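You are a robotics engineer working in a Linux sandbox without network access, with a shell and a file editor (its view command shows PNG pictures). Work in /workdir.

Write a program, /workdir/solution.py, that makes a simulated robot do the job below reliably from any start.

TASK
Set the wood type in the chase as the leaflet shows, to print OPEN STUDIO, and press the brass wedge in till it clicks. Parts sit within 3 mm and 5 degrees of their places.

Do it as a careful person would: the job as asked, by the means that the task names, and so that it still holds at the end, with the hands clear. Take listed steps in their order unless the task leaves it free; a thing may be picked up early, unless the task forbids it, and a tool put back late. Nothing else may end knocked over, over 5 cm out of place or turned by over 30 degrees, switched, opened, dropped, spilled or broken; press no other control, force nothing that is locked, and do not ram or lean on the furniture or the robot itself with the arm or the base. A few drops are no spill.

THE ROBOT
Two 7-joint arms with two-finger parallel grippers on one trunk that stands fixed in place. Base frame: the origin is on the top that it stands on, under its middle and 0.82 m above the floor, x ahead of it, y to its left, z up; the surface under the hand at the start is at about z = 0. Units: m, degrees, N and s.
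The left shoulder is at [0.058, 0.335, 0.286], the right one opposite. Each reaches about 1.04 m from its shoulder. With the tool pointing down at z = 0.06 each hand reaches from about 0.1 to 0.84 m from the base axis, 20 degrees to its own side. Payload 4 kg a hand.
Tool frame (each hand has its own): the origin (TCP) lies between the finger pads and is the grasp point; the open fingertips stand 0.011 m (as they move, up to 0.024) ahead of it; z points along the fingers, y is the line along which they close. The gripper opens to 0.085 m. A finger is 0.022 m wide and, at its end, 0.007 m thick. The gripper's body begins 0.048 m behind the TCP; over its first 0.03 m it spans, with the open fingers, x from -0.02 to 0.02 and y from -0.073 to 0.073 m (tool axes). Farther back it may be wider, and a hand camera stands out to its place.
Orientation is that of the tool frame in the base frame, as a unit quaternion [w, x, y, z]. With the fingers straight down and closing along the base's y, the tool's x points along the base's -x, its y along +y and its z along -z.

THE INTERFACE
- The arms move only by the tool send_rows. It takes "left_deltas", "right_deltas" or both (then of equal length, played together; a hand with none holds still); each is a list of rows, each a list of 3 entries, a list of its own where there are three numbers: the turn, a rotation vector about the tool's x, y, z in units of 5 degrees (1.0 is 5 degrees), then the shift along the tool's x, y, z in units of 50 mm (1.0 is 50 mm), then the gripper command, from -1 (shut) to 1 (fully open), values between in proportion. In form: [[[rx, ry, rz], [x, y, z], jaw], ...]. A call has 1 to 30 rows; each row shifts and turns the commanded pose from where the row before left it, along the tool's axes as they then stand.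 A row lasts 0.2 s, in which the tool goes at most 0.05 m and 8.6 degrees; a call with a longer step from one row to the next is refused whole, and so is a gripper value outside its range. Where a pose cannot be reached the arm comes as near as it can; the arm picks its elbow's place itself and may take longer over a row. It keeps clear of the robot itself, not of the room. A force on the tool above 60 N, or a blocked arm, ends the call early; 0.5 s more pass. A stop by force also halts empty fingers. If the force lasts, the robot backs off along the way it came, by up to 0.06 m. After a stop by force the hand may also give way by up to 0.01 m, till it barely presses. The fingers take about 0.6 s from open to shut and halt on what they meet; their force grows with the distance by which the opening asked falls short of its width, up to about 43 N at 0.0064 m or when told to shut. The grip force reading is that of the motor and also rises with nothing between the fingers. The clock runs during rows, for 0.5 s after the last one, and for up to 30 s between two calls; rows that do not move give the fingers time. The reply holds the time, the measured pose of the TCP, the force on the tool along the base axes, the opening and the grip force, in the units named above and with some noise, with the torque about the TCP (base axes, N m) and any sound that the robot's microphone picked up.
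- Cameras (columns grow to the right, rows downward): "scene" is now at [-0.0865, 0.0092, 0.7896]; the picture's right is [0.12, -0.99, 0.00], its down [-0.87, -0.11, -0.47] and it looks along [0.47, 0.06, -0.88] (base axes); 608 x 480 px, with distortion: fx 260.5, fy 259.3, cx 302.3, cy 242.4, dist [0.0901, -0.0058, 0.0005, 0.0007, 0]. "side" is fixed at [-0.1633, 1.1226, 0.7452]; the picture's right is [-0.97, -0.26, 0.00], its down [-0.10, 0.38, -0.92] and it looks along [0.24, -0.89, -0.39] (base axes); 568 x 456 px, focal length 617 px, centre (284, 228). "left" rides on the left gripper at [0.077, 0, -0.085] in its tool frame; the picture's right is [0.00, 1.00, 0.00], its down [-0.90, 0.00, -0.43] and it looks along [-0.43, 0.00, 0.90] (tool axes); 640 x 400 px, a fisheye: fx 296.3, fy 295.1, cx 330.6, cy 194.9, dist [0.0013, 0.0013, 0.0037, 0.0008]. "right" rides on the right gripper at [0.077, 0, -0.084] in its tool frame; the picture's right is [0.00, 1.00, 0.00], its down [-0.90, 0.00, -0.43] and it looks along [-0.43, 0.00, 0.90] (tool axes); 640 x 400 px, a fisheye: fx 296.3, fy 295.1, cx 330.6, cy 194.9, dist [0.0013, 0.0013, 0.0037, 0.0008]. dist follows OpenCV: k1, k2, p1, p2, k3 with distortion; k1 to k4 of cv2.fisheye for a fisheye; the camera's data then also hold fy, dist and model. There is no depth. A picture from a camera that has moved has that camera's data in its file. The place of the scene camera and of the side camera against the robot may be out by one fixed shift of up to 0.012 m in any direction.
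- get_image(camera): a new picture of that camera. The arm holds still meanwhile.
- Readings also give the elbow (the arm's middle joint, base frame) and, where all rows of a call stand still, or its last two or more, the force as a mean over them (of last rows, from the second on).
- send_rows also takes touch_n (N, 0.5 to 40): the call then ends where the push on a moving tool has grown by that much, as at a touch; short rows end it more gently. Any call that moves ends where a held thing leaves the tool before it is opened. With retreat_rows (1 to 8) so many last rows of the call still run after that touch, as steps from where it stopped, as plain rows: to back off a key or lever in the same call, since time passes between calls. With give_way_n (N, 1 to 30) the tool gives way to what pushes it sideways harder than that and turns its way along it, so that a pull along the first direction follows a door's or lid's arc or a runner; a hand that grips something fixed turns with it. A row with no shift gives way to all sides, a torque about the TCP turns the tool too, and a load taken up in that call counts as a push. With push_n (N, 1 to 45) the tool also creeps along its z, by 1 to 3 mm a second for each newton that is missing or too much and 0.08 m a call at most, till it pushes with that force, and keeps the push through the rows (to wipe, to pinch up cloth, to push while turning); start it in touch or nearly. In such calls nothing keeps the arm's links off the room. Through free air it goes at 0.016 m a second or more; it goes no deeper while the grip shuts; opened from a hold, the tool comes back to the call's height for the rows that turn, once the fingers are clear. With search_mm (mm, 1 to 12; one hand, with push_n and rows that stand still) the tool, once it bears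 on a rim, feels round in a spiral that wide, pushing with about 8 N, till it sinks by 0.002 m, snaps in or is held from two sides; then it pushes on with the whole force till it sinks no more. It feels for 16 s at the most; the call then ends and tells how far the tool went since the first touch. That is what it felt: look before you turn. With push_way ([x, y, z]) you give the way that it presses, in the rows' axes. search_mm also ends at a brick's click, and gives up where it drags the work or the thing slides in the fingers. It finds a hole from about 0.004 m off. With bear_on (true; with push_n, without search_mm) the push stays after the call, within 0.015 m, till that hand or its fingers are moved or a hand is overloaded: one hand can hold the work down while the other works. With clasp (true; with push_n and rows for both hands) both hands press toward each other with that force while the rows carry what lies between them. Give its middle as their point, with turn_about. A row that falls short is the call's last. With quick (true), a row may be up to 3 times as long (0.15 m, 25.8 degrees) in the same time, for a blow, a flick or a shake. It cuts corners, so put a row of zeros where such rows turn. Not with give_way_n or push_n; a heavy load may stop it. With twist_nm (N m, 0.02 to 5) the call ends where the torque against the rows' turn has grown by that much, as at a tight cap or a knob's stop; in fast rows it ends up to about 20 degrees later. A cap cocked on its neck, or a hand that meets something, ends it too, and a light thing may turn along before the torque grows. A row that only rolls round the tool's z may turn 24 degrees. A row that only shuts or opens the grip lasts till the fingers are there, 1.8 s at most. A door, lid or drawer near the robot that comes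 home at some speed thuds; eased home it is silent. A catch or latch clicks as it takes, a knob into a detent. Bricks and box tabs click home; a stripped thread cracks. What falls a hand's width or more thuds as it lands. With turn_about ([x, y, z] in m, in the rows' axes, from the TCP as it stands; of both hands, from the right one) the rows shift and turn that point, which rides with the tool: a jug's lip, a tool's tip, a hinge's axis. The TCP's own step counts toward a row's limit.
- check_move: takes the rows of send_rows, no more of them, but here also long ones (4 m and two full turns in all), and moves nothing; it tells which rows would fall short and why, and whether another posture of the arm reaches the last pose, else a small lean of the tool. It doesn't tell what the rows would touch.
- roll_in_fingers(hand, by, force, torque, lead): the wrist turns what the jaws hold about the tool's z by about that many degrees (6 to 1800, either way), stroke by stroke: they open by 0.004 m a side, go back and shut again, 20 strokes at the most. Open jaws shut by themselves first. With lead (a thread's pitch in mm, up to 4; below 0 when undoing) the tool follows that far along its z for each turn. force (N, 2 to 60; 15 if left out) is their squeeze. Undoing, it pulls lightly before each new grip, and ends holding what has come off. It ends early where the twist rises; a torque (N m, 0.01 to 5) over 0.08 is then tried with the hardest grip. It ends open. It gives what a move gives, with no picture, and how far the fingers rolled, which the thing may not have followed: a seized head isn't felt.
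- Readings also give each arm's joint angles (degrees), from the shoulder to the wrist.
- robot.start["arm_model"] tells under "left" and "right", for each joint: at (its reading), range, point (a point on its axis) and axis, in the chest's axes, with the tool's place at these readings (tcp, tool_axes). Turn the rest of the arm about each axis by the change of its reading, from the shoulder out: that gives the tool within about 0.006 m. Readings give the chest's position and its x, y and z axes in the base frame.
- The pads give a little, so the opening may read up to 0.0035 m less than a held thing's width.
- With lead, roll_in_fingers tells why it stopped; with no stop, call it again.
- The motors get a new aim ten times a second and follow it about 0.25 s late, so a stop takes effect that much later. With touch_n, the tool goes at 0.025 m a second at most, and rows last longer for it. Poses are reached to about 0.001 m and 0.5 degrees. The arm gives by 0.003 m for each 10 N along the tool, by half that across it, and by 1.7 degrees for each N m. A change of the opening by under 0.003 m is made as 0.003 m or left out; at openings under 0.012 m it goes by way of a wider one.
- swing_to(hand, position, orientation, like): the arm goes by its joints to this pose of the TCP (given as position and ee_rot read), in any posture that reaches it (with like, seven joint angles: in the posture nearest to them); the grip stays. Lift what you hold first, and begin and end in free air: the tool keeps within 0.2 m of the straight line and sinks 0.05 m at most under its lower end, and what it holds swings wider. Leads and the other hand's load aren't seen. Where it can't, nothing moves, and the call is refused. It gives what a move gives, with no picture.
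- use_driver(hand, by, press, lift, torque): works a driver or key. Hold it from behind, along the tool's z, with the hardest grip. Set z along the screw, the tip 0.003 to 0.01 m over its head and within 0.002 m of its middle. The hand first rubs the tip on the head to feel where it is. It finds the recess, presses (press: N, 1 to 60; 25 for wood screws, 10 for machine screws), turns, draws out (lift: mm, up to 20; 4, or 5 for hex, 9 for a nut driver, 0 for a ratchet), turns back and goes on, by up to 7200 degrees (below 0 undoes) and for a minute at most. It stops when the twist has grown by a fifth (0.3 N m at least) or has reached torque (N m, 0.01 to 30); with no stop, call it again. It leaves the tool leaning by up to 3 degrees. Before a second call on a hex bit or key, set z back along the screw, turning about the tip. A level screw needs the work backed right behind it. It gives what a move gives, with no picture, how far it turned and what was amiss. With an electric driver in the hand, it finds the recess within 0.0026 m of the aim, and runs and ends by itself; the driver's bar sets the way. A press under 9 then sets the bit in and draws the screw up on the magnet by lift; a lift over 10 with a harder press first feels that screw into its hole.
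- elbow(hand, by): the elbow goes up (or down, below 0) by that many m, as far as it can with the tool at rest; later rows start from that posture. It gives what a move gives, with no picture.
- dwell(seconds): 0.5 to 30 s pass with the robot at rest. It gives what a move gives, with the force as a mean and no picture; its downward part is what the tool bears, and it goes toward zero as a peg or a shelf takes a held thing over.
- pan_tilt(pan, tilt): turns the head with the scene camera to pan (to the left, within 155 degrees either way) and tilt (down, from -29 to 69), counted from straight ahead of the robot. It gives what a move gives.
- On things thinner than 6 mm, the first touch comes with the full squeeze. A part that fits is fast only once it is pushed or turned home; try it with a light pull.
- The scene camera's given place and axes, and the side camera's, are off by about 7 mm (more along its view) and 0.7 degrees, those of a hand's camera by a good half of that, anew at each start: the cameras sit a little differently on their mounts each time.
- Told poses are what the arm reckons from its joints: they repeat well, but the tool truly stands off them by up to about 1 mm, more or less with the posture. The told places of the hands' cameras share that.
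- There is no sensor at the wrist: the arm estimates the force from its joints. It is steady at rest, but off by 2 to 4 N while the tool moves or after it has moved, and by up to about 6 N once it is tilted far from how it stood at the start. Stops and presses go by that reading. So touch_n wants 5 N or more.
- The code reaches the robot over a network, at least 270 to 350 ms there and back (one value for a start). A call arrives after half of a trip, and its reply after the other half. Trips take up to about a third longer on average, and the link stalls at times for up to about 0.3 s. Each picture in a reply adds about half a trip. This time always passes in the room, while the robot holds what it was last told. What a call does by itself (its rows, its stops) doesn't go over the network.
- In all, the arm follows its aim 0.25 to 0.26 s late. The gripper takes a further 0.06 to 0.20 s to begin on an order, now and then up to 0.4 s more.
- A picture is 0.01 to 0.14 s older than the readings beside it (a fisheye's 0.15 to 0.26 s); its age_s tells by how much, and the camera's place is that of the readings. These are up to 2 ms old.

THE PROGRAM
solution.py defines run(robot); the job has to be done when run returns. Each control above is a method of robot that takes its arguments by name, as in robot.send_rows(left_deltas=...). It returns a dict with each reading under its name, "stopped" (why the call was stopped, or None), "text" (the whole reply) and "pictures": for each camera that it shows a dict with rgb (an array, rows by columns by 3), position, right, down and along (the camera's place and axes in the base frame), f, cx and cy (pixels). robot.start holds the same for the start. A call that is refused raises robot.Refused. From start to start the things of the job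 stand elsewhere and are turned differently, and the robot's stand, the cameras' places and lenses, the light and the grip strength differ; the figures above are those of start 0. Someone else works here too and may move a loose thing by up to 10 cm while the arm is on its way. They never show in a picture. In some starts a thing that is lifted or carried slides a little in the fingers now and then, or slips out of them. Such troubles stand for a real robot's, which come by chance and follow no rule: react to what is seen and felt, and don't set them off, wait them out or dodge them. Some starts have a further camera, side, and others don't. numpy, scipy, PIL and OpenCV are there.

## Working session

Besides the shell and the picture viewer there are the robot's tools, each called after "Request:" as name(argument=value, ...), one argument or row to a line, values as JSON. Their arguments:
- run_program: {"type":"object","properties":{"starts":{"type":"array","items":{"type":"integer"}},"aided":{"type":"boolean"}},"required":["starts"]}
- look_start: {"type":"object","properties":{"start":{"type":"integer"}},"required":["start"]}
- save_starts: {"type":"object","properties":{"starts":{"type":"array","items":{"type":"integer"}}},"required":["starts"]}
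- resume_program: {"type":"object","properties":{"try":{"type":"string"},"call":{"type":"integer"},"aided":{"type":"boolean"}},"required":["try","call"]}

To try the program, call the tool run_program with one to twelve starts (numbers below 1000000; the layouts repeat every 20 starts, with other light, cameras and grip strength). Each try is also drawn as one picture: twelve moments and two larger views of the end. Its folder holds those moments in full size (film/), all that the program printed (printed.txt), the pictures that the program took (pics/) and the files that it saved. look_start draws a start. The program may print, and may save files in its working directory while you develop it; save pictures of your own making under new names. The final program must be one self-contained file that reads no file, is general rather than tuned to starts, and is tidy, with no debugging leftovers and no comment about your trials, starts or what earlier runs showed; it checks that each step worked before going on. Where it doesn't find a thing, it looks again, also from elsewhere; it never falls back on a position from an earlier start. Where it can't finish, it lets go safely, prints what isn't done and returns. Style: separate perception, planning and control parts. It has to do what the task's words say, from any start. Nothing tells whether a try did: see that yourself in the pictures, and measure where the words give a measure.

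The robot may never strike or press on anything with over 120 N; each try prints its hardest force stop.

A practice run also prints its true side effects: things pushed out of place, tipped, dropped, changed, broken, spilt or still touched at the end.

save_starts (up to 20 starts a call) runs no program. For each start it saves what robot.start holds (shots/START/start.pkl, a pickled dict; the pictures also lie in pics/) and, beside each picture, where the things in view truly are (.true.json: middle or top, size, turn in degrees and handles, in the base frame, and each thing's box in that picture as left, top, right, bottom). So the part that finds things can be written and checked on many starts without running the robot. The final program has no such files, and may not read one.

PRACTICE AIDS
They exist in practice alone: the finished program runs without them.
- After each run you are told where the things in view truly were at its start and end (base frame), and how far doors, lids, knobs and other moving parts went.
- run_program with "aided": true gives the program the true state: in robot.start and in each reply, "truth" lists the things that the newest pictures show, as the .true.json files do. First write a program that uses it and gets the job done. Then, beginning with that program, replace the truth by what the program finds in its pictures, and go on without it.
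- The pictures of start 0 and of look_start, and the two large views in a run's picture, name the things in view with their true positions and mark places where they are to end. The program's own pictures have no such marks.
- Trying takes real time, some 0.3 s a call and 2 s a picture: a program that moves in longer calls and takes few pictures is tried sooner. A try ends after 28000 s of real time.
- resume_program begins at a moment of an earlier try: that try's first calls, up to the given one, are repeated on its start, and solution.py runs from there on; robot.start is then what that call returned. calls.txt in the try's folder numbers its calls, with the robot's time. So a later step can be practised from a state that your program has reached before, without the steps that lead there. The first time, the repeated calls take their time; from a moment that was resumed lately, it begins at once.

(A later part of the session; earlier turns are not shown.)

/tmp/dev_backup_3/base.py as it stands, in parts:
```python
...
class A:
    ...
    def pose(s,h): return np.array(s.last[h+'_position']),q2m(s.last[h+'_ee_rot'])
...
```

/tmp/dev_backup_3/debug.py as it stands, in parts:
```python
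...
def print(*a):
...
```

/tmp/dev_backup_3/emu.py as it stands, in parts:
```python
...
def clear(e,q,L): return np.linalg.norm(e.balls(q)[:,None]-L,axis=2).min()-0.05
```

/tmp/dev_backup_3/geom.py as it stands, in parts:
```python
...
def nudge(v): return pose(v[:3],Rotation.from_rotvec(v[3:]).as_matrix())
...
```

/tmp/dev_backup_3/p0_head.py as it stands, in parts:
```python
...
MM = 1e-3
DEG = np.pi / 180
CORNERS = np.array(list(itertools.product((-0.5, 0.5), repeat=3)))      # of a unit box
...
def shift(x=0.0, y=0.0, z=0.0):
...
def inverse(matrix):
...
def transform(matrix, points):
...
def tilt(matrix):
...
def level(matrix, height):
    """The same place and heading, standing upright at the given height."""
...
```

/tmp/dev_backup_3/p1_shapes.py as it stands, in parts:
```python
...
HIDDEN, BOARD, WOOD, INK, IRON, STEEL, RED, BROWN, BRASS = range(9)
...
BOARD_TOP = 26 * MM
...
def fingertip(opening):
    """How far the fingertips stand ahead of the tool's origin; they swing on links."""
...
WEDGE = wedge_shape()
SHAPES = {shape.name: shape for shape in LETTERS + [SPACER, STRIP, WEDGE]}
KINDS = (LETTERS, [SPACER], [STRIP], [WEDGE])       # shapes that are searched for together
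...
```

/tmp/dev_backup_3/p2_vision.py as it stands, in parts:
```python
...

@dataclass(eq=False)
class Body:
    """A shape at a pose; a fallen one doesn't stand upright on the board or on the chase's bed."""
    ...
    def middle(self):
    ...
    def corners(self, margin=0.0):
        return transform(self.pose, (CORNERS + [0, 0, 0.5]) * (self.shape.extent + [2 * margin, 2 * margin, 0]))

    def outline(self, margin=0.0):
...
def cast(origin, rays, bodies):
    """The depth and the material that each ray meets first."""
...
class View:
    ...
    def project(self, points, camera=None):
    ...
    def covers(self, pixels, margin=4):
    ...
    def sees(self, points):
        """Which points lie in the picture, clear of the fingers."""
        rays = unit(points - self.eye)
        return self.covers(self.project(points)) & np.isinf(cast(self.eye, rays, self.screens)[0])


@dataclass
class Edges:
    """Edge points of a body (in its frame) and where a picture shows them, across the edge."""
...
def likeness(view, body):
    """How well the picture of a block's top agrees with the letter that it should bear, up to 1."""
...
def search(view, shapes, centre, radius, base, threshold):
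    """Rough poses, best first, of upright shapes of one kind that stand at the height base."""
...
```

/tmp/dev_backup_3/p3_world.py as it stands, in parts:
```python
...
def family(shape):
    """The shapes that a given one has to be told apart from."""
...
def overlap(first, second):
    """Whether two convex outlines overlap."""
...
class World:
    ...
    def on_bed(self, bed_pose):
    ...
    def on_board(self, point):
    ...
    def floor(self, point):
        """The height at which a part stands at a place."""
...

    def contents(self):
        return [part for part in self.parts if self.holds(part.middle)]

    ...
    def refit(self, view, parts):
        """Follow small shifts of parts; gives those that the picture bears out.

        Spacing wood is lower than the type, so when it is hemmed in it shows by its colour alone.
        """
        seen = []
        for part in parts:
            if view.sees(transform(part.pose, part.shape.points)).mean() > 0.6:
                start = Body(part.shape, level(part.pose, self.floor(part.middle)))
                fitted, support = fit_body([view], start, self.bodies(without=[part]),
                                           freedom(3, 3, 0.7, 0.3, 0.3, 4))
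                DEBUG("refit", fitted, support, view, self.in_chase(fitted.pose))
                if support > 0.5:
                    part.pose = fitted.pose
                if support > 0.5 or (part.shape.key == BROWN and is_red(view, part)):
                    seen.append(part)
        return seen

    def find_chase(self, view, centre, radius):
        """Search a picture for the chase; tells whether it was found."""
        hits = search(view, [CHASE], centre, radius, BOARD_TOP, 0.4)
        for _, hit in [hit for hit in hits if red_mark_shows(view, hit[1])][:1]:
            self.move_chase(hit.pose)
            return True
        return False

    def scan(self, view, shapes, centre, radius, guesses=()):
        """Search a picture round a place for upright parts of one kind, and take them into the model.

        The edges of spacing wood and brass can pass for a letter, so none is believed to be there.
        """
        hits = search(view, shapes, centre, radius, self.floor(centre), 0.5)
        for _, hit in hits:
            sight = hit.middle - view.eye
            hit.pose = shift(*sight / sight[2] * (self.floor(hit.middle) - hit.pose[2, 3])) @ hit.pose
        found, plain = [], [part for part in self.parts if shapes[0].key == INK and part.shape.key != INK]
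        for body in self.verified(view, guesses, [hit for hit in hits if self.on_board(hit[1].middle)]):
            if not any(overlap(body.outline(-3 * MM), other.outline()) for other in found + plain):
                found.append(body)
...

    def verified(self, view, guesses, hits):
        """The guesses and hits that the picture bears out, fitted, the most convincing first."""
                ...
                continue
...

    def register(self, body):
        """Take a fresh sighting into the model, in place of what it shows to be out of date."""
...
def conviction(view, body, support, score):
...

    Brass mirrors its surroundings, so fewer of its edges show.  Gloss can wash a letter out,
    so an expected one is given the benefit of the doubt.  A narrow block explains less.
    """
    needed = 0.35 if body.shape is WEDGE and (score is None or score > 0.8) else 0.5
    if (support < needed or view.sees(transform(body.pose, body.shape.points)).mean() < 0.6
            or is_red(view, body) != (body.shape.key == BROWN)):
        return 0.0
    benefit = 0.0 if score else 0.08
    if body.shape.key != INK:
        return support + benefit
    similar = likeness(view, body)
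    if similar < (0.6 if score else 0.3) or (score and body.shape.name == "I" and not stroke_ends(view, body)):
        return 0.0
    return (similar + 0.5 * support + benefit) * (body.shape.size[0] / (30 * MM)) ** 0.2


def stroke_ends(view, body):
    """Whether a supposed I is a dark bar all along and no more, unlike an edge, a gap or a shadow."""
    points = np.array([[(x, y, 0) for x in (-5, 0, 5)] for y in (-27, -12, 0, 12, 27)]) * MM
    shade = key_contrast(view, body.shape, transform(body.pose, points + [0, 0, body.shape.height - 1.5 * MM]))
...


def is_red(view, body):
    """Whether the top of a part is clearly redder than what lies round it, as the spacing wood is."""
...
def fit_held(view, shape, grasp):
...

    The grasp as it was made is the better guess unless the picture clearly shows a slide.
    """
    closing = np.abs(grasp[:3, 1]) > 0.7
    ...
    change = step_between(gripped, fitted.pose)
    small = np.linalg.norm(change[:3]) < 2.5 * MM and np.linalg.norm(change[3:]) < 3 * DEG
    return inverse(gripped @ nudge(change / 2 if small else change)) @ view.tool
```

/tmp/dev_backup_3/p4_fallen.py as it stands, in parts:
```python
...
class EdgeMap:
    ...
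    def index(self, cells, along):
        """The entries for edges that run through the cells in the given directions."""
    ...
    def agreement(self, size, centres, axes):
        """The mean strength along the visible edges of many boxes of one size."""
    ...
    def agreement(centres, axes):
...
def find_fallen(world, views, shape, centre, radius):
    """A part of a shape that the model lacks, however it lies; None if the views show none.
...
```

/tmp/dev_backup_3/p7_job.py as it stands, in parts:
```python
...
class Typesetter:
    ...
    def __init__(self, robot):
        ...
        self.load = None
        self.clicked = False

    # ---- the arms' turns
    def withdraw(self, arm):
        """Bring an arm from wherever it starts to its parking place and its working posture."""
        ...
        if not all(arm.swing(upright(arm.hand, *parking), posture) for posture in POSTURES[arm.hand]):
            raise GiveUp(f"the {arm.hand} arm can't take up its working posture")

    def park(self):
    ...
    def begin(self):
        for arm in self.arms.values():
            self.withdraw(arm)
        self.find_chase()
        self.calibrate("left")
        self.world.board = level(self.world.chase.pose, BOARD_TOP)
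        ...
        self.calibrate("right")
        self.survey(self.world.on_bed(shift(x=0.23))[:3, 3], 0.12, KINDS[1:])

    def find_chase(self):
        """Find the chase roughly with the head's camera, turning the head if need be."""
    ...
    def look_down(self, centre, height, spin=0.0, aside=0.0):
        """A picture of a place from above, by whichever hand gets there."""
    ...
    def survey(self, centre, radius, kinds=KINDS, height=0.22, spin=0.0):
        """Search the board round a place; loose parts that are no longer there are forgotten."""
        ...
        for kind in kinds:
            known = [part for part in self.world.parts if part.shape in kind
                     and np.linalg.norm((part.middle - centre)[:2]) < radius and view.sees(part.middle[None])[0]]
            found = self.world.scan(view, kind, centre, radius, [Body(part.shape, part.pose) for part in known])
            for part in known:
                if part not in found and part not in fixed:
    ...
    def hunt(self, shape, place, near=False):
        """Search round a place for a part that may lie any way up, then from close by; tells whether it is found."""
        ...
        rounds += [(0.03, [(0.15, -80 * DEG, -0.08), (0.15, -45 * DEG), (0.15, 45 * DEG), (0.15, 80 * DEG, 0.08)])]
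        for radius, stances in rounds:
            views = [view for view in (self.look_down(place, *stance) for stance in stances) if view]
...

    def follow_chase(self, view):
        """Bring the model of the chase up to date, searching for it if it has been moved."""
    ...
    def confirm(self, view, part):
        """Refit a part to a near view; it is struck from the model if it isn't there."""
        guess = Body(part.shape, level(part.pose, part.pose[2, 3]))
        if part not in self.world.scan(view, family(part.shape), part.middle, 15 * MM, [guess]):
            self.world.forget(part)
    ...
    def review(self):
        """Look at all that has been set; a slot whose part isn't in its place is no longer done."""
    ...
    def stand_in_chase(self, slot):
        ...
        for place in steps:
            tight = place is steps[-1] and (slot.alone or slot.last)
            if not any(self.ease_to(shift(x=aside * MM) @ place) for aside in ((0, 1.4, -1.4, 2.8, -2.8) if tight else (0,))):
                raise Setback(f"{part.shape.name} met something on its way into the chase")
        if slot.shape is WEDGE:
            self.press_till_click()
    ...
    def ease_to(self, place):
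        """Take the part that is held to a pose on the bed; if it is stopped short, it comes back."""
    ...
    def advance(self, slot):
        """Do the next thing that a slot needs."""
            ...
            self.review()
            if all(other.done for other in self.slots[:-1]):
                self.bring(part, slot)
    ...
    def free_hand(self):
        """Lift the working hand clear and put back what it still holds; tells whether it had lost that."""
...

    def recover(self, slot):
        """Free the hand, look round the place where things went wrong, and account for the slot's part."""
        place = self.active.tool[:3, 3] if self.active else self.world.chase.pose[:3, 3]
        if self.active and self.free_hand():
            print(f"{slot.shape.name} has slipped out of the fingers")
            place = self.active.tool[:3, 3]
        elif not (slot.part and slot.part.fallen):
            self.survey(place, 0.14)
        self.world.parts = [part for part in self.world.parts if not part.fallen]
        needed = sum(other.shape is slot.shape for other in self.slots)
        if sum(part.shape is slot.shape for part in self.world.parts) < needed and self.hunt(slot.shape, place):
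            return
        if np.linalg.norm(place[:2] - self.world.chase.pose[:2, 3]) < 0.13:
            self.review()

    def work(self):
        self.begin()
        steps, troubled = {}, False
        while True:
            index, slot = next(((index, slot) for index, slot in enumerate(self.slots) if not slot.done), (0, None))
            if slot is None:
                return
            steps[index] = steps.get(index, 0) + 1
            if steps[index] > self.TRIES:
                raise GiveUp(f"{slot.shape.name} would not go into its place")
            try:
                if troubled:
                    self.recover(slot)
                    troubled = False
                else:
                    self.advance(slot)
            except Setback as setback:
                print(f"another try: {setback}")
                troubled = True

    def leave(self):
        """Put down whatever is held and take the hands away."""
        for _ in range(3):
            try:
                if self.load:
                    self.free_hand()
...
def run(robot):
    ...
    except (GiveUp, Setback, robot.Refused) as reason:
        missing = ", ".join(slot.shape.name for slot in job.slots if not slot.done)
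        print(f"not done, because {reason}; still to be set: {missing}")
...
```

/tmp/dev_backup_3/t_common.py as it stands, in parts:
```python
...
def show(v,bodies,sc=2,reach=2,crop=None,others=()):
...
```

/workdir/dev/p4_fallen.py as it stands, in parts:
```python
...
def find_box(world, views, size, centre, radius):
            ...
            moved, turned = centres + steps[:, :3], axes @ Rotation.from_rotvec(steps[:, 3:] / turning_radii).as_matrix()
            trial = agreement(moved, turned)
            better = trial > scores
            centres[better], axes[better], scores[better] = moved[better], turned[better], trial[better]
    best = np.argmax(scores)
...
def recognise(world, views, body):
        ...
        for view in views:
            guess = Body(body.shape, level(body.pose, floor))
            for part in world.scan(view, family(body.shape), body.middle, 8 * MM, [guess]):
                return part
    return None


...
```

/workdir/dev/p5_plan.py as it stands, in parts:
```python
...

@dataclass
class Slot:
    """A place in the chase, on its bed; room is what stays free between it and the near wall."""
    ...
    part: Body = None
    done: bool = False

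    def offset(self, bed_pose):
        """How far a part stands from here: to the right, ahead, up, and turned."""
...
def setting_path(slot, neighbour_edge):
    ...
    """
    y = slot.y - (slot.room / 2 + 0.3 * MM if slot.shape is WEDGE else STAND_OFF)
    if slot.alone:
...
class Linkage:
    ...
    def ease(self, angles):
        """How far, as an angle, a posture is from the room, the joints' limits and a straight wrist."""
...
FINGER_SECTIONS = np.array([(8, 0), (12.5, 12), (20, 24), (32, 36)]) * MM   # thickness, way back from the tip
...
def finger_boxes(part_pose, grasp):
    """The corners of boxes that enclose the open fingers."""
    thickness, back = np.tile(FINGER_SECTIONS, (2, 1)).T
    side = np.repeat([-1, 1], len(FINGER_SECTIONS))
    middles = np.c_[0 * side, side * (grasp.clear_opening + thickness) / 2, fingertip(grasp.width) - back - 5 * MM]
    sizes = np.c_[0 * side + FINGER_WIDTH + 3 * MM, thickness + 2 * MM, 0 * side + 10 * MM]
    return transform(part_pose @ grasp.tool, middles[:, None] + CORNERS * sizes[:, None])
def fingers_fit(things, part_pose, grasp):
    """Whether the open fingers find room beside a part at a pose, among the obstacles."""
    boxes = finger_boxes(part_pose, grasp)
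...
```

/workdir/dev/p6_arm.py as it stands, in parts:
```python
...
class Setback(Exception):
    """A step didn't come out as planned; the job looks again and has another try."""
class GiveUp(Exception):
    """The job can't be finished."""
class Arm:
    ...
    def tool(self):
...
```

```bash
cd /workdir/dev && python3 - <<'E'
def sub(f,old,new,n=1):
    s=open(f).read(); assert s.count(old)>=1,(f,old); open(f,'w').write(s.replace(old,new) if n==0 else s.replace(old,new,n))
sub('p2_vision.py','''        return transform(self.pose, (CORNERS + [0, 0, 0.5]) * (self.shape.extent + [2 * margin, 2 * margin, 0]))
''','''        return transform(self.pose, CORNERS * (self.shape.extent + 2 * margin) + self.shape.middle)
''')
sub('p2_vision.py','''        return self.covers(self.project(points)) & np.isinf(cast(self.eye, rays, self.screens)[0])
''','''        return self.covers(self.project(points)) & np.isinf(cast(self.eye, rays, self.screens)[0])

    def shows(self, body):
        return self.sees(transform(body.pose, body.shape.points)).mean() > 0.6
''')
sub('p3_world.py','''            if view.sees(transform(part.pose, part.shape.points)).mean() > 0.6:''','''            if view.shows(part):''')
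sub('p3_world.py','''    def contents(self):
''','''    def near(self, place, radius):
        return [part for part in self.parts if np.linalg.norm(part.middle[:2] - place[:2]) < radius]

    def contents(self):
''')
s=open('p3_world.py').read()
a=s.index('        The edges of spacing wood and brass can pass'); b=s.index('    def verified')
s=s[:a]+'''        Known parts are expected where they were.  None is ousted that the picture doesn't show,
        nor spacing wood or brass by a letter, for which their edges can pass.
        """
        hits = search(view, shapes, centre, radius, self.floor(centre), 0.5)
        for _, hit in hits:
            sight = hit.middle - view.eye
            hit.pose = shift(*sight / sight[2] * (self.floor(hit.middle) - hit.pose[2, 3])) @ hit.pose
        known = [part for part in self.near(centre, radius + 35 * MM) if part.shape in shapes and not part.fallen]
        guesses = [*guesses, *(Body(part.shape, level(part.pose, part.pose[2, 3])) for part in known)]
        found, kept = [], [part for part in self.parts if (shapes[0].key == INK and part.shape.key != INK)
                           or not view.shows(part)]
        for body in self.verified(view, guesses, [hit for hit in hits if self.on_board(hit[1].middle)]):
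            if not any(overlap(body.outline(-3 * MM), other.outline()) for other in found + kept):
                found.append(body)
        return [self.register(body) for body in found]

'''+s[b:]
a=s.index('    Brass mirrors its surroundings'); b=s.index('def stroke_ends')
s=s[:a]+'''    Brass mirrors its surroundings, so fewer of its edges show.  Gloss can wash a letter out,
    so an expected one is given the benefit of the doubt.  A narrow block explains less, and
    much passes for an I, so one that isn't expected has to be clear.
    """
    needed = 0.35 if body.shape is WEDGE and (score is None or score > 0.8) else 0.5
    if support < needed or not view.shows(body) or is_red(view, body) != (body.shape.key == BROWN):
        return 0.0
    benefit = 0.0 if score else 0.08
    if body.shape.key != INK:
        return support + benefit
    similar = likeness(view, body)
    rating = similar + 0.5 * support + benefit
    if similar < (0.6 if score else 0.3) or (
            score and body.shape.name == "I" and not (rating > 1.28 and stroke_ends(view, body))):
        return 0.0
    return rating * (body.shape.size[0] / (30 * MM)) ** 0.2


'''+s[b:]
s=s.replace('''    The grasp as it was made is the better guess unless the picture clearly shows a slide.
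''','''    The grasp as it was made is the better guess unless the picture clearly shows a slide;
    all the more so for brass, whose edges are vague.
''')
s=s.replace('''    small = np.linalg.norm(change[:3]) < 2.5 * MM and np.linalg.norm(change[3:]) < 3 * DEG
    return inverse(gripped @ nudge(change / 2 if small else change)) @ view.tool
''','''    doubt, share = (5 * MM, 0.2) if shape is WEDGE else (2.5 * MM, 0.5)
    small = np.linalg.norm(change[:3]) < doubt and np.linalg.norm(change[3:]) < 3 * DEG
    return inverse(gripped @ nudge(change * share if small else change)) @ view.tool
''')
open('p3_world.py','w').write(s)

sub('p4_fallen.py','''            trial = agreement(moved, turned)
            better = trial > scores
''','''            trial, lowest = agreement(moved, turned), moved[:, 2] - np.abs(turned[:, 2]) @ size / 2
            better = (trial > scores) & (lowest > BOARD_TOP * world.on_board(moved) - 2.5 * MM)
''')
sub('p4_fallen.py','''            guess = Body(body.shape, level(body.pose, floor))
            for part in world.scan(view, family(body.shape), body.middle, 8 * MM, [guess]):
                return part
''','''            guess = Body(body.shape, level(body.pose, floor))
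            for part in world.scan(view, family(body.shape), body.middle, 8 * MM, [guess]):
                if part in world.near(body.middle, 12 * MM):
                    return part
''')
sub('p5_plan.py','''    """The corners of boxes that enclose the open fingers."""
    thickness, back = np.tile(FINGER_SECTIONS, (2, 1)).T
    side = np.repeat([-1, 1], len(FINGER_SECTIONS))
    middles = np.c_[0 * side, side * (grasp.clear_opening + thickness) / 2, fingertip(grasp.width) - back - 5 * MM]
''','''    """The corners of boxes that enclose the fingers, open or shut on the part."""
    thickness, back = np.tile(FINGER_SECTIONS + [(grasp.clear_opening - grasp.width) / 2, 0], (2, 1)).T
    side = np.repeat([-1, 1], len(FINGER_SECTIONS))
    middles = np.c_[0 * side, side * (grasp.width + thickness) / 2, fingertip(grasp.width) - back - 5 * MM]
''')
sub('p5_plan.py','Whether the open fingers find room','Whether the fingers find room')
sub('p5_plan.py','slot.room / 2 + 0.3 * MM if','slot.room / 2 + 0.5 * MM if')

f='p7_job.py'
sub(f,'''            raise GiveUp(f"the {arm.hand} arm can't take up its working posture")
''','''            raise Setback(f"the {arm.hand} arm can't take up its working posture")
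        self.active = None if arm is self.active else self.active
''')
sub(f,'''        for arm in self.arms.values():
            self.withdraw(arm)
        self.find_chase()
''','''        """Clear the view, measure the chase with both hands' cameras and find the parts."""
        for arm in self.arms.values():
            self.withdraw(arm)
        self.find_chase()
''')
sub(f,'''        self.survey(self.world.on_bed(shift(x=0.23))[:3, 3], 0.12, KINDS[1:])
''','''        self.survey(self.world.on_bed(shift(x=0.23))[:3, 3], 0.12, KINDS[1:])
        self.begun = True
''')
sub(f,'''        self.clicked = False
''','''        self.begun = False
        self.clicked = False
''')
sub(f,'''            known = [part for part in self.world.parts if part.shape in kind
                     and np.linalg.norm((part.middle - centre)[:2]) < radius and view.sees(part.middle[None])[0]]
            found = self.world.scan(view, kind, centre, radius, [Body(part.shape, part.pose) for part in known])
''','''            known = [part for part in self.world.near(centre, radius) if part.shape in kind and view.shows(part)]
            found = self.world.scan(view, kind, centre, radius)
''')
s=open(f).read()
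a=s.index('        for radius, stances in rounds:'); b=s.index('    def follow_chase')
s=s[:a]+'''        count = self.world.count(shape)
        for radius, stances in rounds:
            views = [view for view in (self.look_down(place, *stance) for stance in stances) if view]
            if len(views) < 2:
                return False
            self.world.refresh(views[1], self.world.near(place, 0.15))
            part = find_fallen(self.world, views, shape, place, radius) if self.world.count(shape) <= count else None
            if part is None or not part.fallen:
                return part is not None or self.world.count(shape) > count
            place = part.middle
        print(f"{shape.name} lies tilted by {tilt(part.pose) / DEG:.0f} degrees")
        self.world.parts.append(part)
        return True

'''+s[b:]
open(f,'w').write(s)
sub('p3_world.py','''    def find_chase(self, view, centre, radius):
''','''    def refresh(self, view, parts):
        """Follow shifts of parts, searching nearby for those that have gone too far for a refit."""
        seen = self.refit(view, parts)
        for part in parts:
            if part not in seen and view.shows(part):
                self.scan(view, family(part.shape), part.middle, 20 * MM)

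    def find_chase(self, view, centre, radius):
''')
sub('p3_world.py','''    def contents(self):
''','''    def count(self, shape):
        return sum(part.shape is shape for part in self.parts)

    def contents(self):
''')
sub(f,'''        guess = Body(part.shape, level(part.pose, part.pose[2, 3]))
        if part not in self.world.scan(view, family(part.shape), part.middle, 15 * MM, [guess]):''','''        if part not in self.world.scan(view, family(part.shape), part.middle, 15 * MM):''')
sub(f,'''            tight = place is steps[-1] and (slot.alone or slot.last)
            if not any(self.ease_to(shift(x=aside * MM) @ place) for aside in ((0, 1.4, -1.4, 2.8, -2.8) if tight else (0,))):
''','''            tight = place is steps[-1] and (slot.alone or slot.last)
            asides = np.outer((0, 1.4, -1.4, 2.8, -2.8) if tight else (0,), grasp.tool[:2, 0]) * MM
            if not any(self.ease_to(shift(*aside) @ place) for aside in asides):
''')
s=open(f).read()
a=s.index('    def recover('); b=s.index('    def leave(')
s=s[:a]+'''    def recover(self, slot):
        """Free the hand, look round the place where things went wrong, and account for the slot's part.

        The search for upright parts is kept away from one that may have fallen.
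        """
        arm, fallen = self.active, slot.part is not None and slot.part.fallen
        trouble = place = (arm.tool if arm else self.world.chase.pose)[:3, 3]
        if arm:
            if self.free_hand():
                print(f"{slot.shape.name} has slipped out of the fingers")
                fallen = True
            place = arm.tool[:3, 3]
            if arm.linkage.ease(arm.angles) < -15 * DEG:
                self.withdraw(arm)
        radius = min(np.linalg.norm((trouble - place)[:2]) - 0.05, 0.14) if fallen else 0.14
        if radius > 0.03:
            self.survey(trouble, radius)
        self.world.parts = [part for part in self.world.parts if not part.fallen]
        needed = sum(other.shape is slot.shape for other in self.slots)
        if self.world.count(slot.shape) < needed and self.hunt(slot.shape, place):
            return
        if np.linalg.norm(trouble[:2] - self.world.chase.pose[:2, 3]) < 0.13:
            self.review()

    def open_slots(self):
        """The slots that are still to be filled, or whose part has been lost from sight."""
        for slot in self.slots:
            slot.done = slot.done and slot.part in self.world.parts
        return [slot for slot in self.slots if not slot.done]

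    def work(self):
        troubled = None
        while self.open_slots():
            slot = troubled or self.open_slots()[0]
            slot.steps += 1
            if slot.steps > self.TRIES:
                raise GiveUp(f"{slot.shape.name} would not go into its place")
            try:
                if not self.begun:
                    self.begin()
                elif troubled:
                    self.recover(slot)
                else:
                    self.advance(slot)
                troubled = None
            except Setback as setback:
                print(f"another try: {setback}")
                troubled = slot

'''+s[b:]
s=s.replace('''        missing = ", ".join(slot.shape.name for slot in job.slots if not slot.done)''','''        missing = ", ".join(slot.shape.name for slot in job.open_slots())''')
s=s.replace('''            if all(other.done for other in self.slots[:-1]):''','''            if self.open_slots() == [slot]:''')
open(f,'w').write(s)
sub('p5_plan.py','''@dataclass
class Slot:''','''@dataclass(eq=False)
class Slot:''')
sub('p5_plan.py','''    done: bool = False
''','''    done: bool = False
    steps: int = 0
''')
E
./build.sh; python3 - <<'E'
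import sys; sys.path.insert(0,'/workdir/dev')
from t_common import *
for s in SHAPES.values(): print(s.name, s.middle*1e3, s.extent*1e3)
E
cat t21.py
```

```text
O [ 0.   0.  11.5] [30. 40. 23.]
P [ 0.   0.  11.5] [30. 40. 23.]
E [ 0.   0.  11.5] [30. 40. 23.]
N [ 0.   0.  11.5] [30. 40. 23.]
S [ 0.   0.  11.5] [30. 40. 23.]
T [ 0.   0.  11.5] [30. 40. 23.]
U [ 0.   0.  11.5] [30. 40. 23.]
D [ 0.   0.  11.5] [30. 40. 23.]
I [ 0.   0.  11.5] [14. 40. 23.]
L [ 0.   0.  11.5] [30. 40. 23.]
R [ 0.   0.  11.5] [30. 40. 23.]
spacer [0.  0.  9.5] [44. 40. 19.]
strip [0.  0.  9.5] [165.  16.  19.]
wedge [ 0.    0.   11.25] [164.   20.   22.5]
from t_drop import *
st=pickle.load(open(sorted(glob.glob('/workdir/shots/*/start.pkl'))[0],'rb'))
from emu import Emu
R={h:Reach(st['arm_model'][h],np.array(st['chest position'])) for h in ('right','left')}
cache='/tmp/fallen.pkl'
if not os.path.exists(cache):
    out={}; 
    for run in ['start101','start106','start110','start117']:
        extra=[]
        for f in [f for f in DROPS if run in f]:
            d,views,w=load_drop(f); w.parts+=extra; sh=SHAPES[d['name']]
            box=find_box(w,views,sh.size,d['centre'],0.07)
            if box is None: print('none',f); continue
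            ways=sorted([Body(sh,box@fl@shift(z=-sh.size[2]/2),True) for fl in HALF_TURNS],key=lambda b:tilt(b.pose))
            sc=[sum(relief_shows(v,b,w.bodies()) for v in views) for b in ways]
            b=ways[int(np.argmax(sc))]; extra.append(b); out[f]=b.pose
            print(f[-13:],d['name'],[(round(tilt(x.pose)/DEG),round(s)) for x,s in zip(ways,sc)],flush=True)
    pickle.dump(out,open(cache,'wb'))
out=pickle.load(open(cache,'rb'))
class J(Typesetter):
    def __init__(s,w): s.world=w; s.slots=lay_out()
for f,P in out.items():
    d,views,w=load_drop(f); part=Body(SHAPES[d['name']],P,True); j=J(w); slot=next(s for s in j.slots if s.shape is part.shape)
    line=f"{f[-13:-4]} {d['name']} t{tilt(P)/DEG:.0f}: "; t=time.time()
    for k in range(5):
        things=obstacles(w,part)
        can=lambda place: any(R[h].allows(*j.setting_stops(slot,h,place)) and fingers_fit(things,place,setting_grasp(slot,h)) for h in R)
        p=next(relay_plans(w,part,R,can),None)
        if p is None: line+=' NONE'; break
        h,g,goal=p; a,b=part.pose@g.tool,goal@g.tool
        sp=lambda T: round(np.degrees(np.arctan2(T[1,1],T[0,1])-(0 if h=='right' else np.pi)+np.pi)%360-180)
        line+=f"[{h[0]} w{g.width*1e3:.0f} lean{np.degrees(np.arcsin(a[2,0])):.0f} roll{np.degrees(np.arcsin(a[2,1])):.0f} sp{sp(a)} > lean{np.degrees(np.arcsin(b[2,0])):.0f} sp{sp(b)} t{tilt(goal)/DEG:.0f} x{w.in_chase(goal)[0,3]*1e3:.0f}] "
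        part.pose=goal
        if disorder(part.shape,inverse(w.board)@goal)==0: break
    print(line,f"{time.time()-t:.0f}s",flush=True)
```

```bash
cd /workdir/dev && rm /tmp/fallen.pkl; time python3 t21.py 2>&1 | cut -c1-230
```

```text
101/drop0.pkl I [(70, 71), (70, 71), (110, -8), (110, -8)]
101/drop1.pkl T [(3, 68), (3, 371), (177, 0), (177, 0)]
101/drop2.pkl wedge [(85, 564), (85, 564), (95, -687), (95, -687)]
101/drop3.pkl U [(25, -611), (25, -656), (155, 0), (155, 0)]
106/drop0.pkl I [(72, 66), (72, 66), (108, 90), (108, 90)]
106/drop1.pkl T [(4, 376), (4, 39), (176, 0), (176, 0)]
106/drop2.pkl S [(42, 456), (42, 456), (138, 3), (138, 3)]
106/drop3.pkl strip [(0, 0), (0, 0), (180, 0), (180, 0)]
106/drop4.pkl spacer [(18, 0), (18, 0), (162, 0), (162, 0)]
106/drop5.pkl wedge [(10, 789), (10, 789), (170, 0), (170, 0)]
106/drop6.pkl E [(8, -6), (8, 487), (172, 0), (172, 0)]
110/drop0.pkl I [(87, 20), (87, 20), (93, -29), (93, -29)]
110/drop1.pkl U [(14, -632), (14, -652), (166, 0), (166, 0)]
110/drop2.pkl spacer [(1, 0), (1, 0), (179, 0), (179, 0)]
110/drop3.pkl O [(1, -713), (1, -713), (179, 0), (179, 0)]
110/drop4.pkl P [(90, 20), (90, 1), (90, -186), (90, -52)]
110/drop5.pkl E [(20, -686), (20, -567), (160, 0), (160, 0)]
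110/drop6.pkl T [(83, 76), (83, 83), (97, 38), (97, 28)]
117/drop0.pkl D [(3, 422), (3, 534), (177, 0), (177, 0)]
117/drop1.pkl S [(2, 483), (2, 483), (178, 0), (178, 0)]
117/drop2.pkl strip [(5, 0), (5, 0), (175, 0), (175, 0)]
117/drop3.pkl T [(42, 294), (42, 101), (138, -3), (138, 0)]
117/drop4.pkl O [(89, 31), (89, 31), (91, 175), (91, 175)]
117/drop5.pkl U [(81, 86), (81, 33), (99, 13), (99, 5)]
117/drop6.pkl E [(2, -799), (2, -759), (178, 0), (178, 0)]
101/drop0 I t70: [l w40 lean-18 roll1 sp2 > lean52 sp1 t0 x-130]  1s
101/drop1 T t3: [r w30 lean-1 roll3 sp-90 > lean-0 sp-89 t0 x145]  1s
/workdir/dev/p1_shapes.py:143: RuntimeWarning: invalid value encountered in sqrt
  return 24.4 * MM - link + np.sqrt(link ** 2 - (opening / 2 - 6 * MM) ** 2)
101/drop2 wedge t85: [r w22 lean-37 roll-5 sp1 > lean52 sp-89 t90 x156] [r w22 lean-0 roll0 sp-89 > lean-0 sp-89 t90 x156] [r w22 lean-0 roll0 sp-89 > lean-0 sp-89 t90 x156] [r w22 lean-0 roll0 sp-89 > lean-0 sp-89 t90 x156] [r w2
101/drop3 U t155: [r w40 lean-13 roll2 sp-2 > lean52 sp1 t90 x156] [r w40 lean-38 roll0 sp1 > lean52 sp1 t0 x145]  2s
106/drop0 I t108: [r w40 lean-8 roll-1 sp1 > lean10 sp2 t90 x156] [r w40 lean-38 roll0 sp2 > lean52 sp2 t0 x144]  1s
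106/drop1 T t4: [r w40 lean-4 roll-2 sp6 > lean-0 sp2 t0 x144]  1s
106/drop2 S t42: [r w30 lean-4 roll2 sp-91 > lean38 sp-88 t0 x-146]  1s
106/drop3 strip t0: [r w16 lean0 roll0 sp2 > lean-0 sp2 t0 x219]  0s
106/drop4 spacer t18: [r w40 lean8 roll1 sp-32 > lean-10 sp2 t0 x-146]  1s
106/drop5 wedge t10: [r w20 lean-3 roll7 sp1 > lean-10 sp2 t0 x219]  0s
106/drop6 E t8: [r w40 lean-6 roll-6 sp1 > lean-0 sp2 t0 x144]  1s
110/drop0 I t87: [r w40 lean-3 roll-2 sp1 > lean-0 sp0 t90 x134] [l w40 lean-38 roll0 sp0 > lean52 sp0 t0 x131]  1s
110/drop1 U t166: [r w40 lean-24 roll1 sp7 > lean52 sp0 t90 x233] [r w40 lean-38 roll0 sp0 > lean52 sp0 t0 x-144]  2s
110/drop2 spacer t1: [r w44 lean1 roll1 sp85 > lean-0 sp90 t0 x146]  1s
110/drop3 O t179: [r w30 lean-37 roll0 sp88 > lean52 sp0 t90 x158] [r w30 lean-38 roll0 sp0 > lean52 sp-90 t0 x-144]  2s
110/drop4 P t90: [l w40 lean-38 roll0 sp180 > lean52 sp180 t0 x-144]  1s
110/drop5 E t160: [r w30 lean-18 roll-5 sp82 > lean52 sp0 t90 x158] [r w30 lean-38 roll0 sp0 > lean52 sp-90 t0 x-144]  2s
110/drop6 T t83: [l w40 lean-31 roll-1 sp-16 > lean52 sp0 t0 x146]  1s
117/drop0 D t3: [r w40 lean-3 roll-1 sp0 > lean-0 sp-1 t0 x145]  1s
117/drop1 S t2: [r w40 lean2 roll-1 sp-1 > lean-0 sp-1 t0 x145]  1s
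117/drop2 strip t5: [r w16 lean5 roll1 sp-1 > lean10 sp-1 t0 x220]  0s
117/drop3 T t42: [r w30 lean41 roll1 sp-88 > lean-0 sp-91 t0 x145]  0s
117/drop4 O t91: [r w40 lean-1 roll-0 sp-8 > lean-0 sp-1 t90 x156] [r w40 lean-38 roll0 sp-1 > lean52 sp-1 t0 x145]  2s
117/drop5 U t81: [r w40 lean-29 roll4 sp-1 > lean52 sp-1 t0 x145]  1s
117/drop6 E t178: [r w30 lean-40 roll-0 sp12 > lean52 sp-1 t90 x156] [r w30 lean-38 roll0 sp-1 > lean52 sp-91 t0 x-145]  2s
real	4m6.318s
user	4m40.985s
sys	0m3.294s
```

```bash
cd /workdir/dev && cat p[0-9]_*.py debug.py e8.py > ../solution.py
```

```text
(no output)
```

Request:
run_program(
  starts=[29,112,101],
  aided=true,
)

```text
start 29: the program ran to its end; ended at 2220 s after 1312 calls; force stops 0; side effects: none; picture: runs/018_start29/film.png
truly, at the start (base frame, m): type chase middle [0.252, 0.097, 0.034], turned -92.0 degrees; letter o block middle [0.259, 0.317, 0.038], turned -92.0 degrees; letter p block middle [0.336, 0.444, 0.038], turned -92.0 degrees; letter e block middle [0.185, 0.254, 0.038], turned -92.0 degrees; letter n block middle [0.261, 0.382, 0.038], turned -92.0 degrees; letter s block middle [0.192, 0.449, 0.038], turned -92.0 degrees; letter t block middle [0.329, 0.249, 0.038], turned -92.0 degrees; letter u block middle [0.333, 0.379, 0.038], turned -92.0 degrees; letter d block middle [0.189, 0.384, 0.038], turned -92.0 degrees; letter i block middle [0.257, 0.252, 0.038], turned -92.0 degrees; letter o block middle [0.187, 0.319, 0.038], turned -92.0 degrees; end spacer middle [0.316, -0.08, 0.036], turned -92.0 degrees; spacing strip middle [0.238, -0.163, 0.036], turned -92.0 degrees; locking wedge middle [0.173, -0.161, 0.037], turned -92.0 degrees; washing beaker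 middle [0.556, 0.665, 0.11], turned -90.0 degrees; brush washer start button middle [0.473, 0.627, 0.028], slid to -0.0 (shut 0.0, open 0.004)
truly, at the end (base frame, m): type chase middle [0.252, 0.096, 0.034], turned -92.0 degrees; letter o block middle [0.289, 0.027, 0.042], turned -92.0 degrees; letter p block middle [0.29, 0.057, 0.042], turned -92.0 degrees; letter e block middle [0.291, 0.087, 0.042], turned -92.0 degrees; letter n block middle [0.292, 0.117, 0.042], turned -92.0 degrees; letter s block middle [0.232, 0.029, 0.042], turned -92.0 degrees; letter t block middle [0.234, 0.059, 0.042], turned -92.0 degrees; letter u block middle [0.235, 0.089, 0.042], turned -92.0 degrees; letter d block middle [0.236, 0.12, 0.042], turned -92.0 degrees; letter i block middle [0.236, 0.143, 0.042], turned -92.0 degrees; letter o block middle [0.251, -0.047, 0.038], turned 90.0 degrees; end spacer middle [0.293, 0.155, 0.04], turned 88.0 degrees; spacing strip middle [0.263, 0.096, 0.04], turned -92.0 degrees; locking wedge middle [0.173, -0.161, 0.037], turned -92.0 degrees; paint tube middle [0.188, 0.592, 0.011], turned 91.0 degrees; paint tube middle [0.236, 0.592, 0.011], turned 91.0 degrees
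truly, parts that move: brush washer start button slides from 0 (shut) to 4 (open) mm: -0 at the start, -0 to -0 on the way, -0 at the end; hair dryer power switch turns from 0 (shut) to 50 (open) degrees: -0 at the start, -0 to -0 on the way, -0 at the end
O is set
P is set
another try: injected drop
E has slipped out of the fingers
E lies tilted by 178 degrees
moving E to a better place
E lies tilted by 88 degrees
moving E to a better place
E is set
moving N to a better place
N is set
another try: injected drop
spacer has slipped out of the fingers
spacer lies tilted by 1 degrees
moving spacer to a better place
another try: injected drop
spacer has slipped out of the fingers
spacer lies tilted by 45 degrees
moving spacer to a better place
another try: injected drop
spacer has slipped out of the fingers
spacer lies tilted by 16 degrees
moving spacer to a better place
spacer is set
another try: injected drop
strip has slipped out of the fingers
strip lies tilted by 1 degrees
moving strip to a better place
strip is set
moving S to a better place
S is set
T is set
U is set
moving D to a better place
another try: D is not where it was
moving D to a better place
D is set
I is set
moving O to a better place
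moving O to a better place
moving O to a better place
another try: O is not where it was
moving O to a better place
another try: O is not where it was
moving O to a better place
another try: O is not where it was
moving O to a better place
another try: O is not where it was
moving O to a better place
moving O to a better place
moving O to a better place
moving O to a better place
moving O to a better place
another try: O is not where it was
moving O to a better place
another try: O is not where it was
moving O to a better place
another try: O is not where it was
moving O to a better place
another try: O is not where it was
moving O to a better place
another try: O slipped in the fingers
O has slipped out of the fingers
not done, because O would not go into its place; still to be set: O, wedge

start 112: the program ran to its end; ended at 1631 s after 941 calls; force stops 0; side effects: none; picture: runs/018_start112/film.png
truly, at the start (base frame, m): type chase middle [0.3, 0.088, 0.034], turned -87.0 degrees; letter o block middle [0.289, 0.308, 0.038], turned -87.0 degrees; letter p block middle [0.354, 0.441, 0.038], turned -87.0 degrees; letter e block middle [0.22, 0.239, 0.038], turned -87.0 degrees; letter n block middle [0.285, 0.373, 0.038], turned -87.0 degrees; letter s block middle [0.21, 0.434, 0.038], turned -87.0 degrees; letter t block middle [0.364, 0.247, 0.038], turned -87.0 degrees; letter u block middle [0.357, 0.377, 0.038], turned -87.0 degrees; letter d block middle [0.213, 0.369, 0.038], turned -87.0 degrees; letter i block middle [0.292, 0.243, 0.038], turned -87.0 degrees; letter o block middle [0.217, 0.304, 0.038], turned -87.0 degrees; end spacer middle [0.379, -0.083, 0.036], turned -87.0 degrees; spacing strip middle [0.308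, -0.172, 0.036], turned -87.0 degrees; locking wedge middle [0.243, -0.175, 0.037], turned -87.0 degrees; medium bottle pump middle [0.66, 0.485, 0.163], slid to -0.0 (shut 0.0, open 0.014); type setting leaflet middle [0.53, -0.08, 0.143], turned -93.0 degrees
truly, at the end (base frame, m): type chase middle [0.3, 0.088, 0.034], turned -87.0 degrees; letter o block middle [0.342, 0.022, 0.042], turned -87.0 degrees; letter p block middle [0.341, 0.052, 0.042], turned -87.0 degrees; letter e block middle [0.339, 0.082, 0.042], turned -87.0 degrees; letter n block middle [0.338, 0.113, 0.042], turned -87.0 degrees; letter s block middle [0.286, 0.019, 0.042], turned -87.0 degrees; letter t block middle [0.285, 0.049, 0.042], turned -87.0 degrees; letter u block middle [0.283, 0.079, 0.042], turned -87.0 degrees; letter d block middle [0.282, 0.109, 0.042], turned -87.0 degrees; letter i block middle [0.281, 0.131, 0.042], turned -87.0 degrees; letter o block middle [0.28, 0.155, 0.042], turned -87.0 degrees; end spacer middle [0.336, 0.15, 0.04], turned -87.0 degrees; spacing strip middle [0.311, 0.089, 0.04], turned -87.0 degrees; locking wedge middle [0.251, 0.086, 0.042], turned -87.0 degrees; paint tube middle [0.238, 0.592, 0.011], turned 91.0 degrees; paint tube middle [0.286, 0.592, 0.011], turned 91.0 degrees
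truly, parts that move: medium bottle pump slides from 0 (shut) to 14 (open) mm: -0 at the start, -0 to -0 on the way, -0 at the end
O is set
another try: P is not where it was
moving P to a better place
another try: P is not where it was
another try: P is not where it was
another try: P is not where it was
another try: P is not where it was
P is set
another try: injected drop
E has slipped out of the fingers
E lies tilted by 178 degrees
moving E to a better place
E lies tilted by 86 degrees
moving E to a better place
E is set
moving N to a better place
another try: injected drop
N has slipped out of the fingers
another try: injected drop
N has slipped out of the fingers
N is set
N lies tilted by 113 degrees
moving N to a better place
another try: the fingers missed N
N is set
spacer is set
strip is set
moving S to a better place
S is set
T is set
U is set
moving D to a better place
D is set
I is set
another try: injected drop
O has slipped out of the fingers
O lies tilted by 89 degrees
moving O to a better place
O lies tilted by 88 degrees
moving O to a better place
another try: O is not where it was
O is set
another try: injected drop
wedge has slipped out of the fingers
OPEN STUDIO is set and the wedge has clicked home

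start 101: the program ran to its end; ended at 1833 s after 1079 calls; force stops 0; side effects: none; picture: runs/018_start101/film.png
truly, at the start (base frame, m): type chase middle [0.292, 0.147, 0.034], turned -89.0 degrees; letter o block middle [0.288, 0.367, 0.038], turned -89.0 degrees; letter p block middle [0.358, 0.498, 0.038], turned -89.0 degrees; letter e block middle [0.217, 0.301, 0.038], turned -89.0 degrees; letter n block middle [0.287, 0.432, 0.038], turned -89.0 degrees; letter s block middle [0.214, 0.496, 0.038], turned -89.0 degrees; letter t block middle [0.361, 0.303, 0.038], turned -89.0 degrees; letter u block middle [0.359, 0.433, 0.038], turned -89.0 degrees; letter d block middle [0.215, 0.431, 0.038], turned -89.0 degrees; letter i block middle [0.289, 0.302, 0.038], turned -89.0 degrees; letter o block middle [0.216, 0.366, 0.038], turned -89.0 degrees; end spacer middle [0.365, -0.027, 0.036], turned -89.0 degrees; spacing strip middle [0.291, -0.113, 0.036], turned -89.0 degrees; locking wedge middle [0.226, -0.114, 0.037], turned -89.0 degrees; type setting leaflet middle [0.518, 0.001, 0.143], turned -84.0 degrees; filbert brush middle [0.648, 0.403, 0.144], turned 126.0 degrees
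truly, at the end (base frame, m): type chase middle [0.292, 0.147, 0.034], turned -89.0 degrees; letter o block middle [0.332, 0.08, 0.042], turned -89.0 degrees; letter p block middle [0.331, 0.11, 0.042], turned -89.0 degrees; letter e block middle [0.331, 0.14, 0.042], turned -89.0 degrees; letter n block middle [0.33, 0.17, 0.042], turned -89.0 degrees; letter s block middle [0.214, 0.496, 0.038], turned -89.0 degrees; letter t block middle [0.361, 0.303, 0.038], turned -89.0 degrees; letter u block middle [0.36, 0.442, 0.038], turned -96.0 degrees; letter d block middle [0.215, 0.431, 0.038], turned -89.0 degrees; letter i block middle [0.289, 0.302, 0.038], turned -89.0 degrees; letter o block middle [0.216, 0.366, 0.038], turned -89.0 degrees; end spacer middle [0.331, 0.003, 0.036], turned 91.0 degrees; spacing strip middle [0.291, -0.113, 0.036], turned -89.0 degrees; locking wedge middle [0.226, -0.114, 0.037], turned -89.0 degrees; tube cap middle [0.238, 0.571, 0.021], turned 91.0 degrees; paint tube middle [0.238, 0.642, 0.011], turned 91.0 degrees
moving O to a better place
O is set
another try: injected drop
P has slipped out of the fingers
P lies tilted by 49 degrees
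moving P to a better place
P lies tilted by 89 degrees
moving P to a better place
another try: the fingers missed P
P lies tilted by 92 degrees
moving P to a better place
moving P to a better place
another try: injected drop
P has slipped out of the fingers
P is set
moving E to a better place
another try: injected drop
E has slipped out of the fingers
another try: E is not where it was
E is set
N is set
moving spacer to a better place
another try: injected drop
spacer has slipped out of the fingers
moving spacer to a better place
another try: injected drop
spacer has slipped out of the fingers
moving spacer to a better place
moving spacer to a better place
moving spacer to a better place
moving spacer to a better place
moving spacer to a better place
moving spacer to a better place
moving spacer to a better place
moving spacer to a better place
moving spacer to a better place
moving spacer to a better place
moving spacer to a better place
moving spacer to a better place
moving spacer to a better place
moving spacer to a better place
moving spacer to a better place
moving spacer to a better place
moving spacer to a better place
moving spacer to a better place
moving spacer to a better place
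moving spacer to a better place
not done, because spacer would not go into its place; still to be set: spacer, strip, S, T, U, D, I, O, wedge
```

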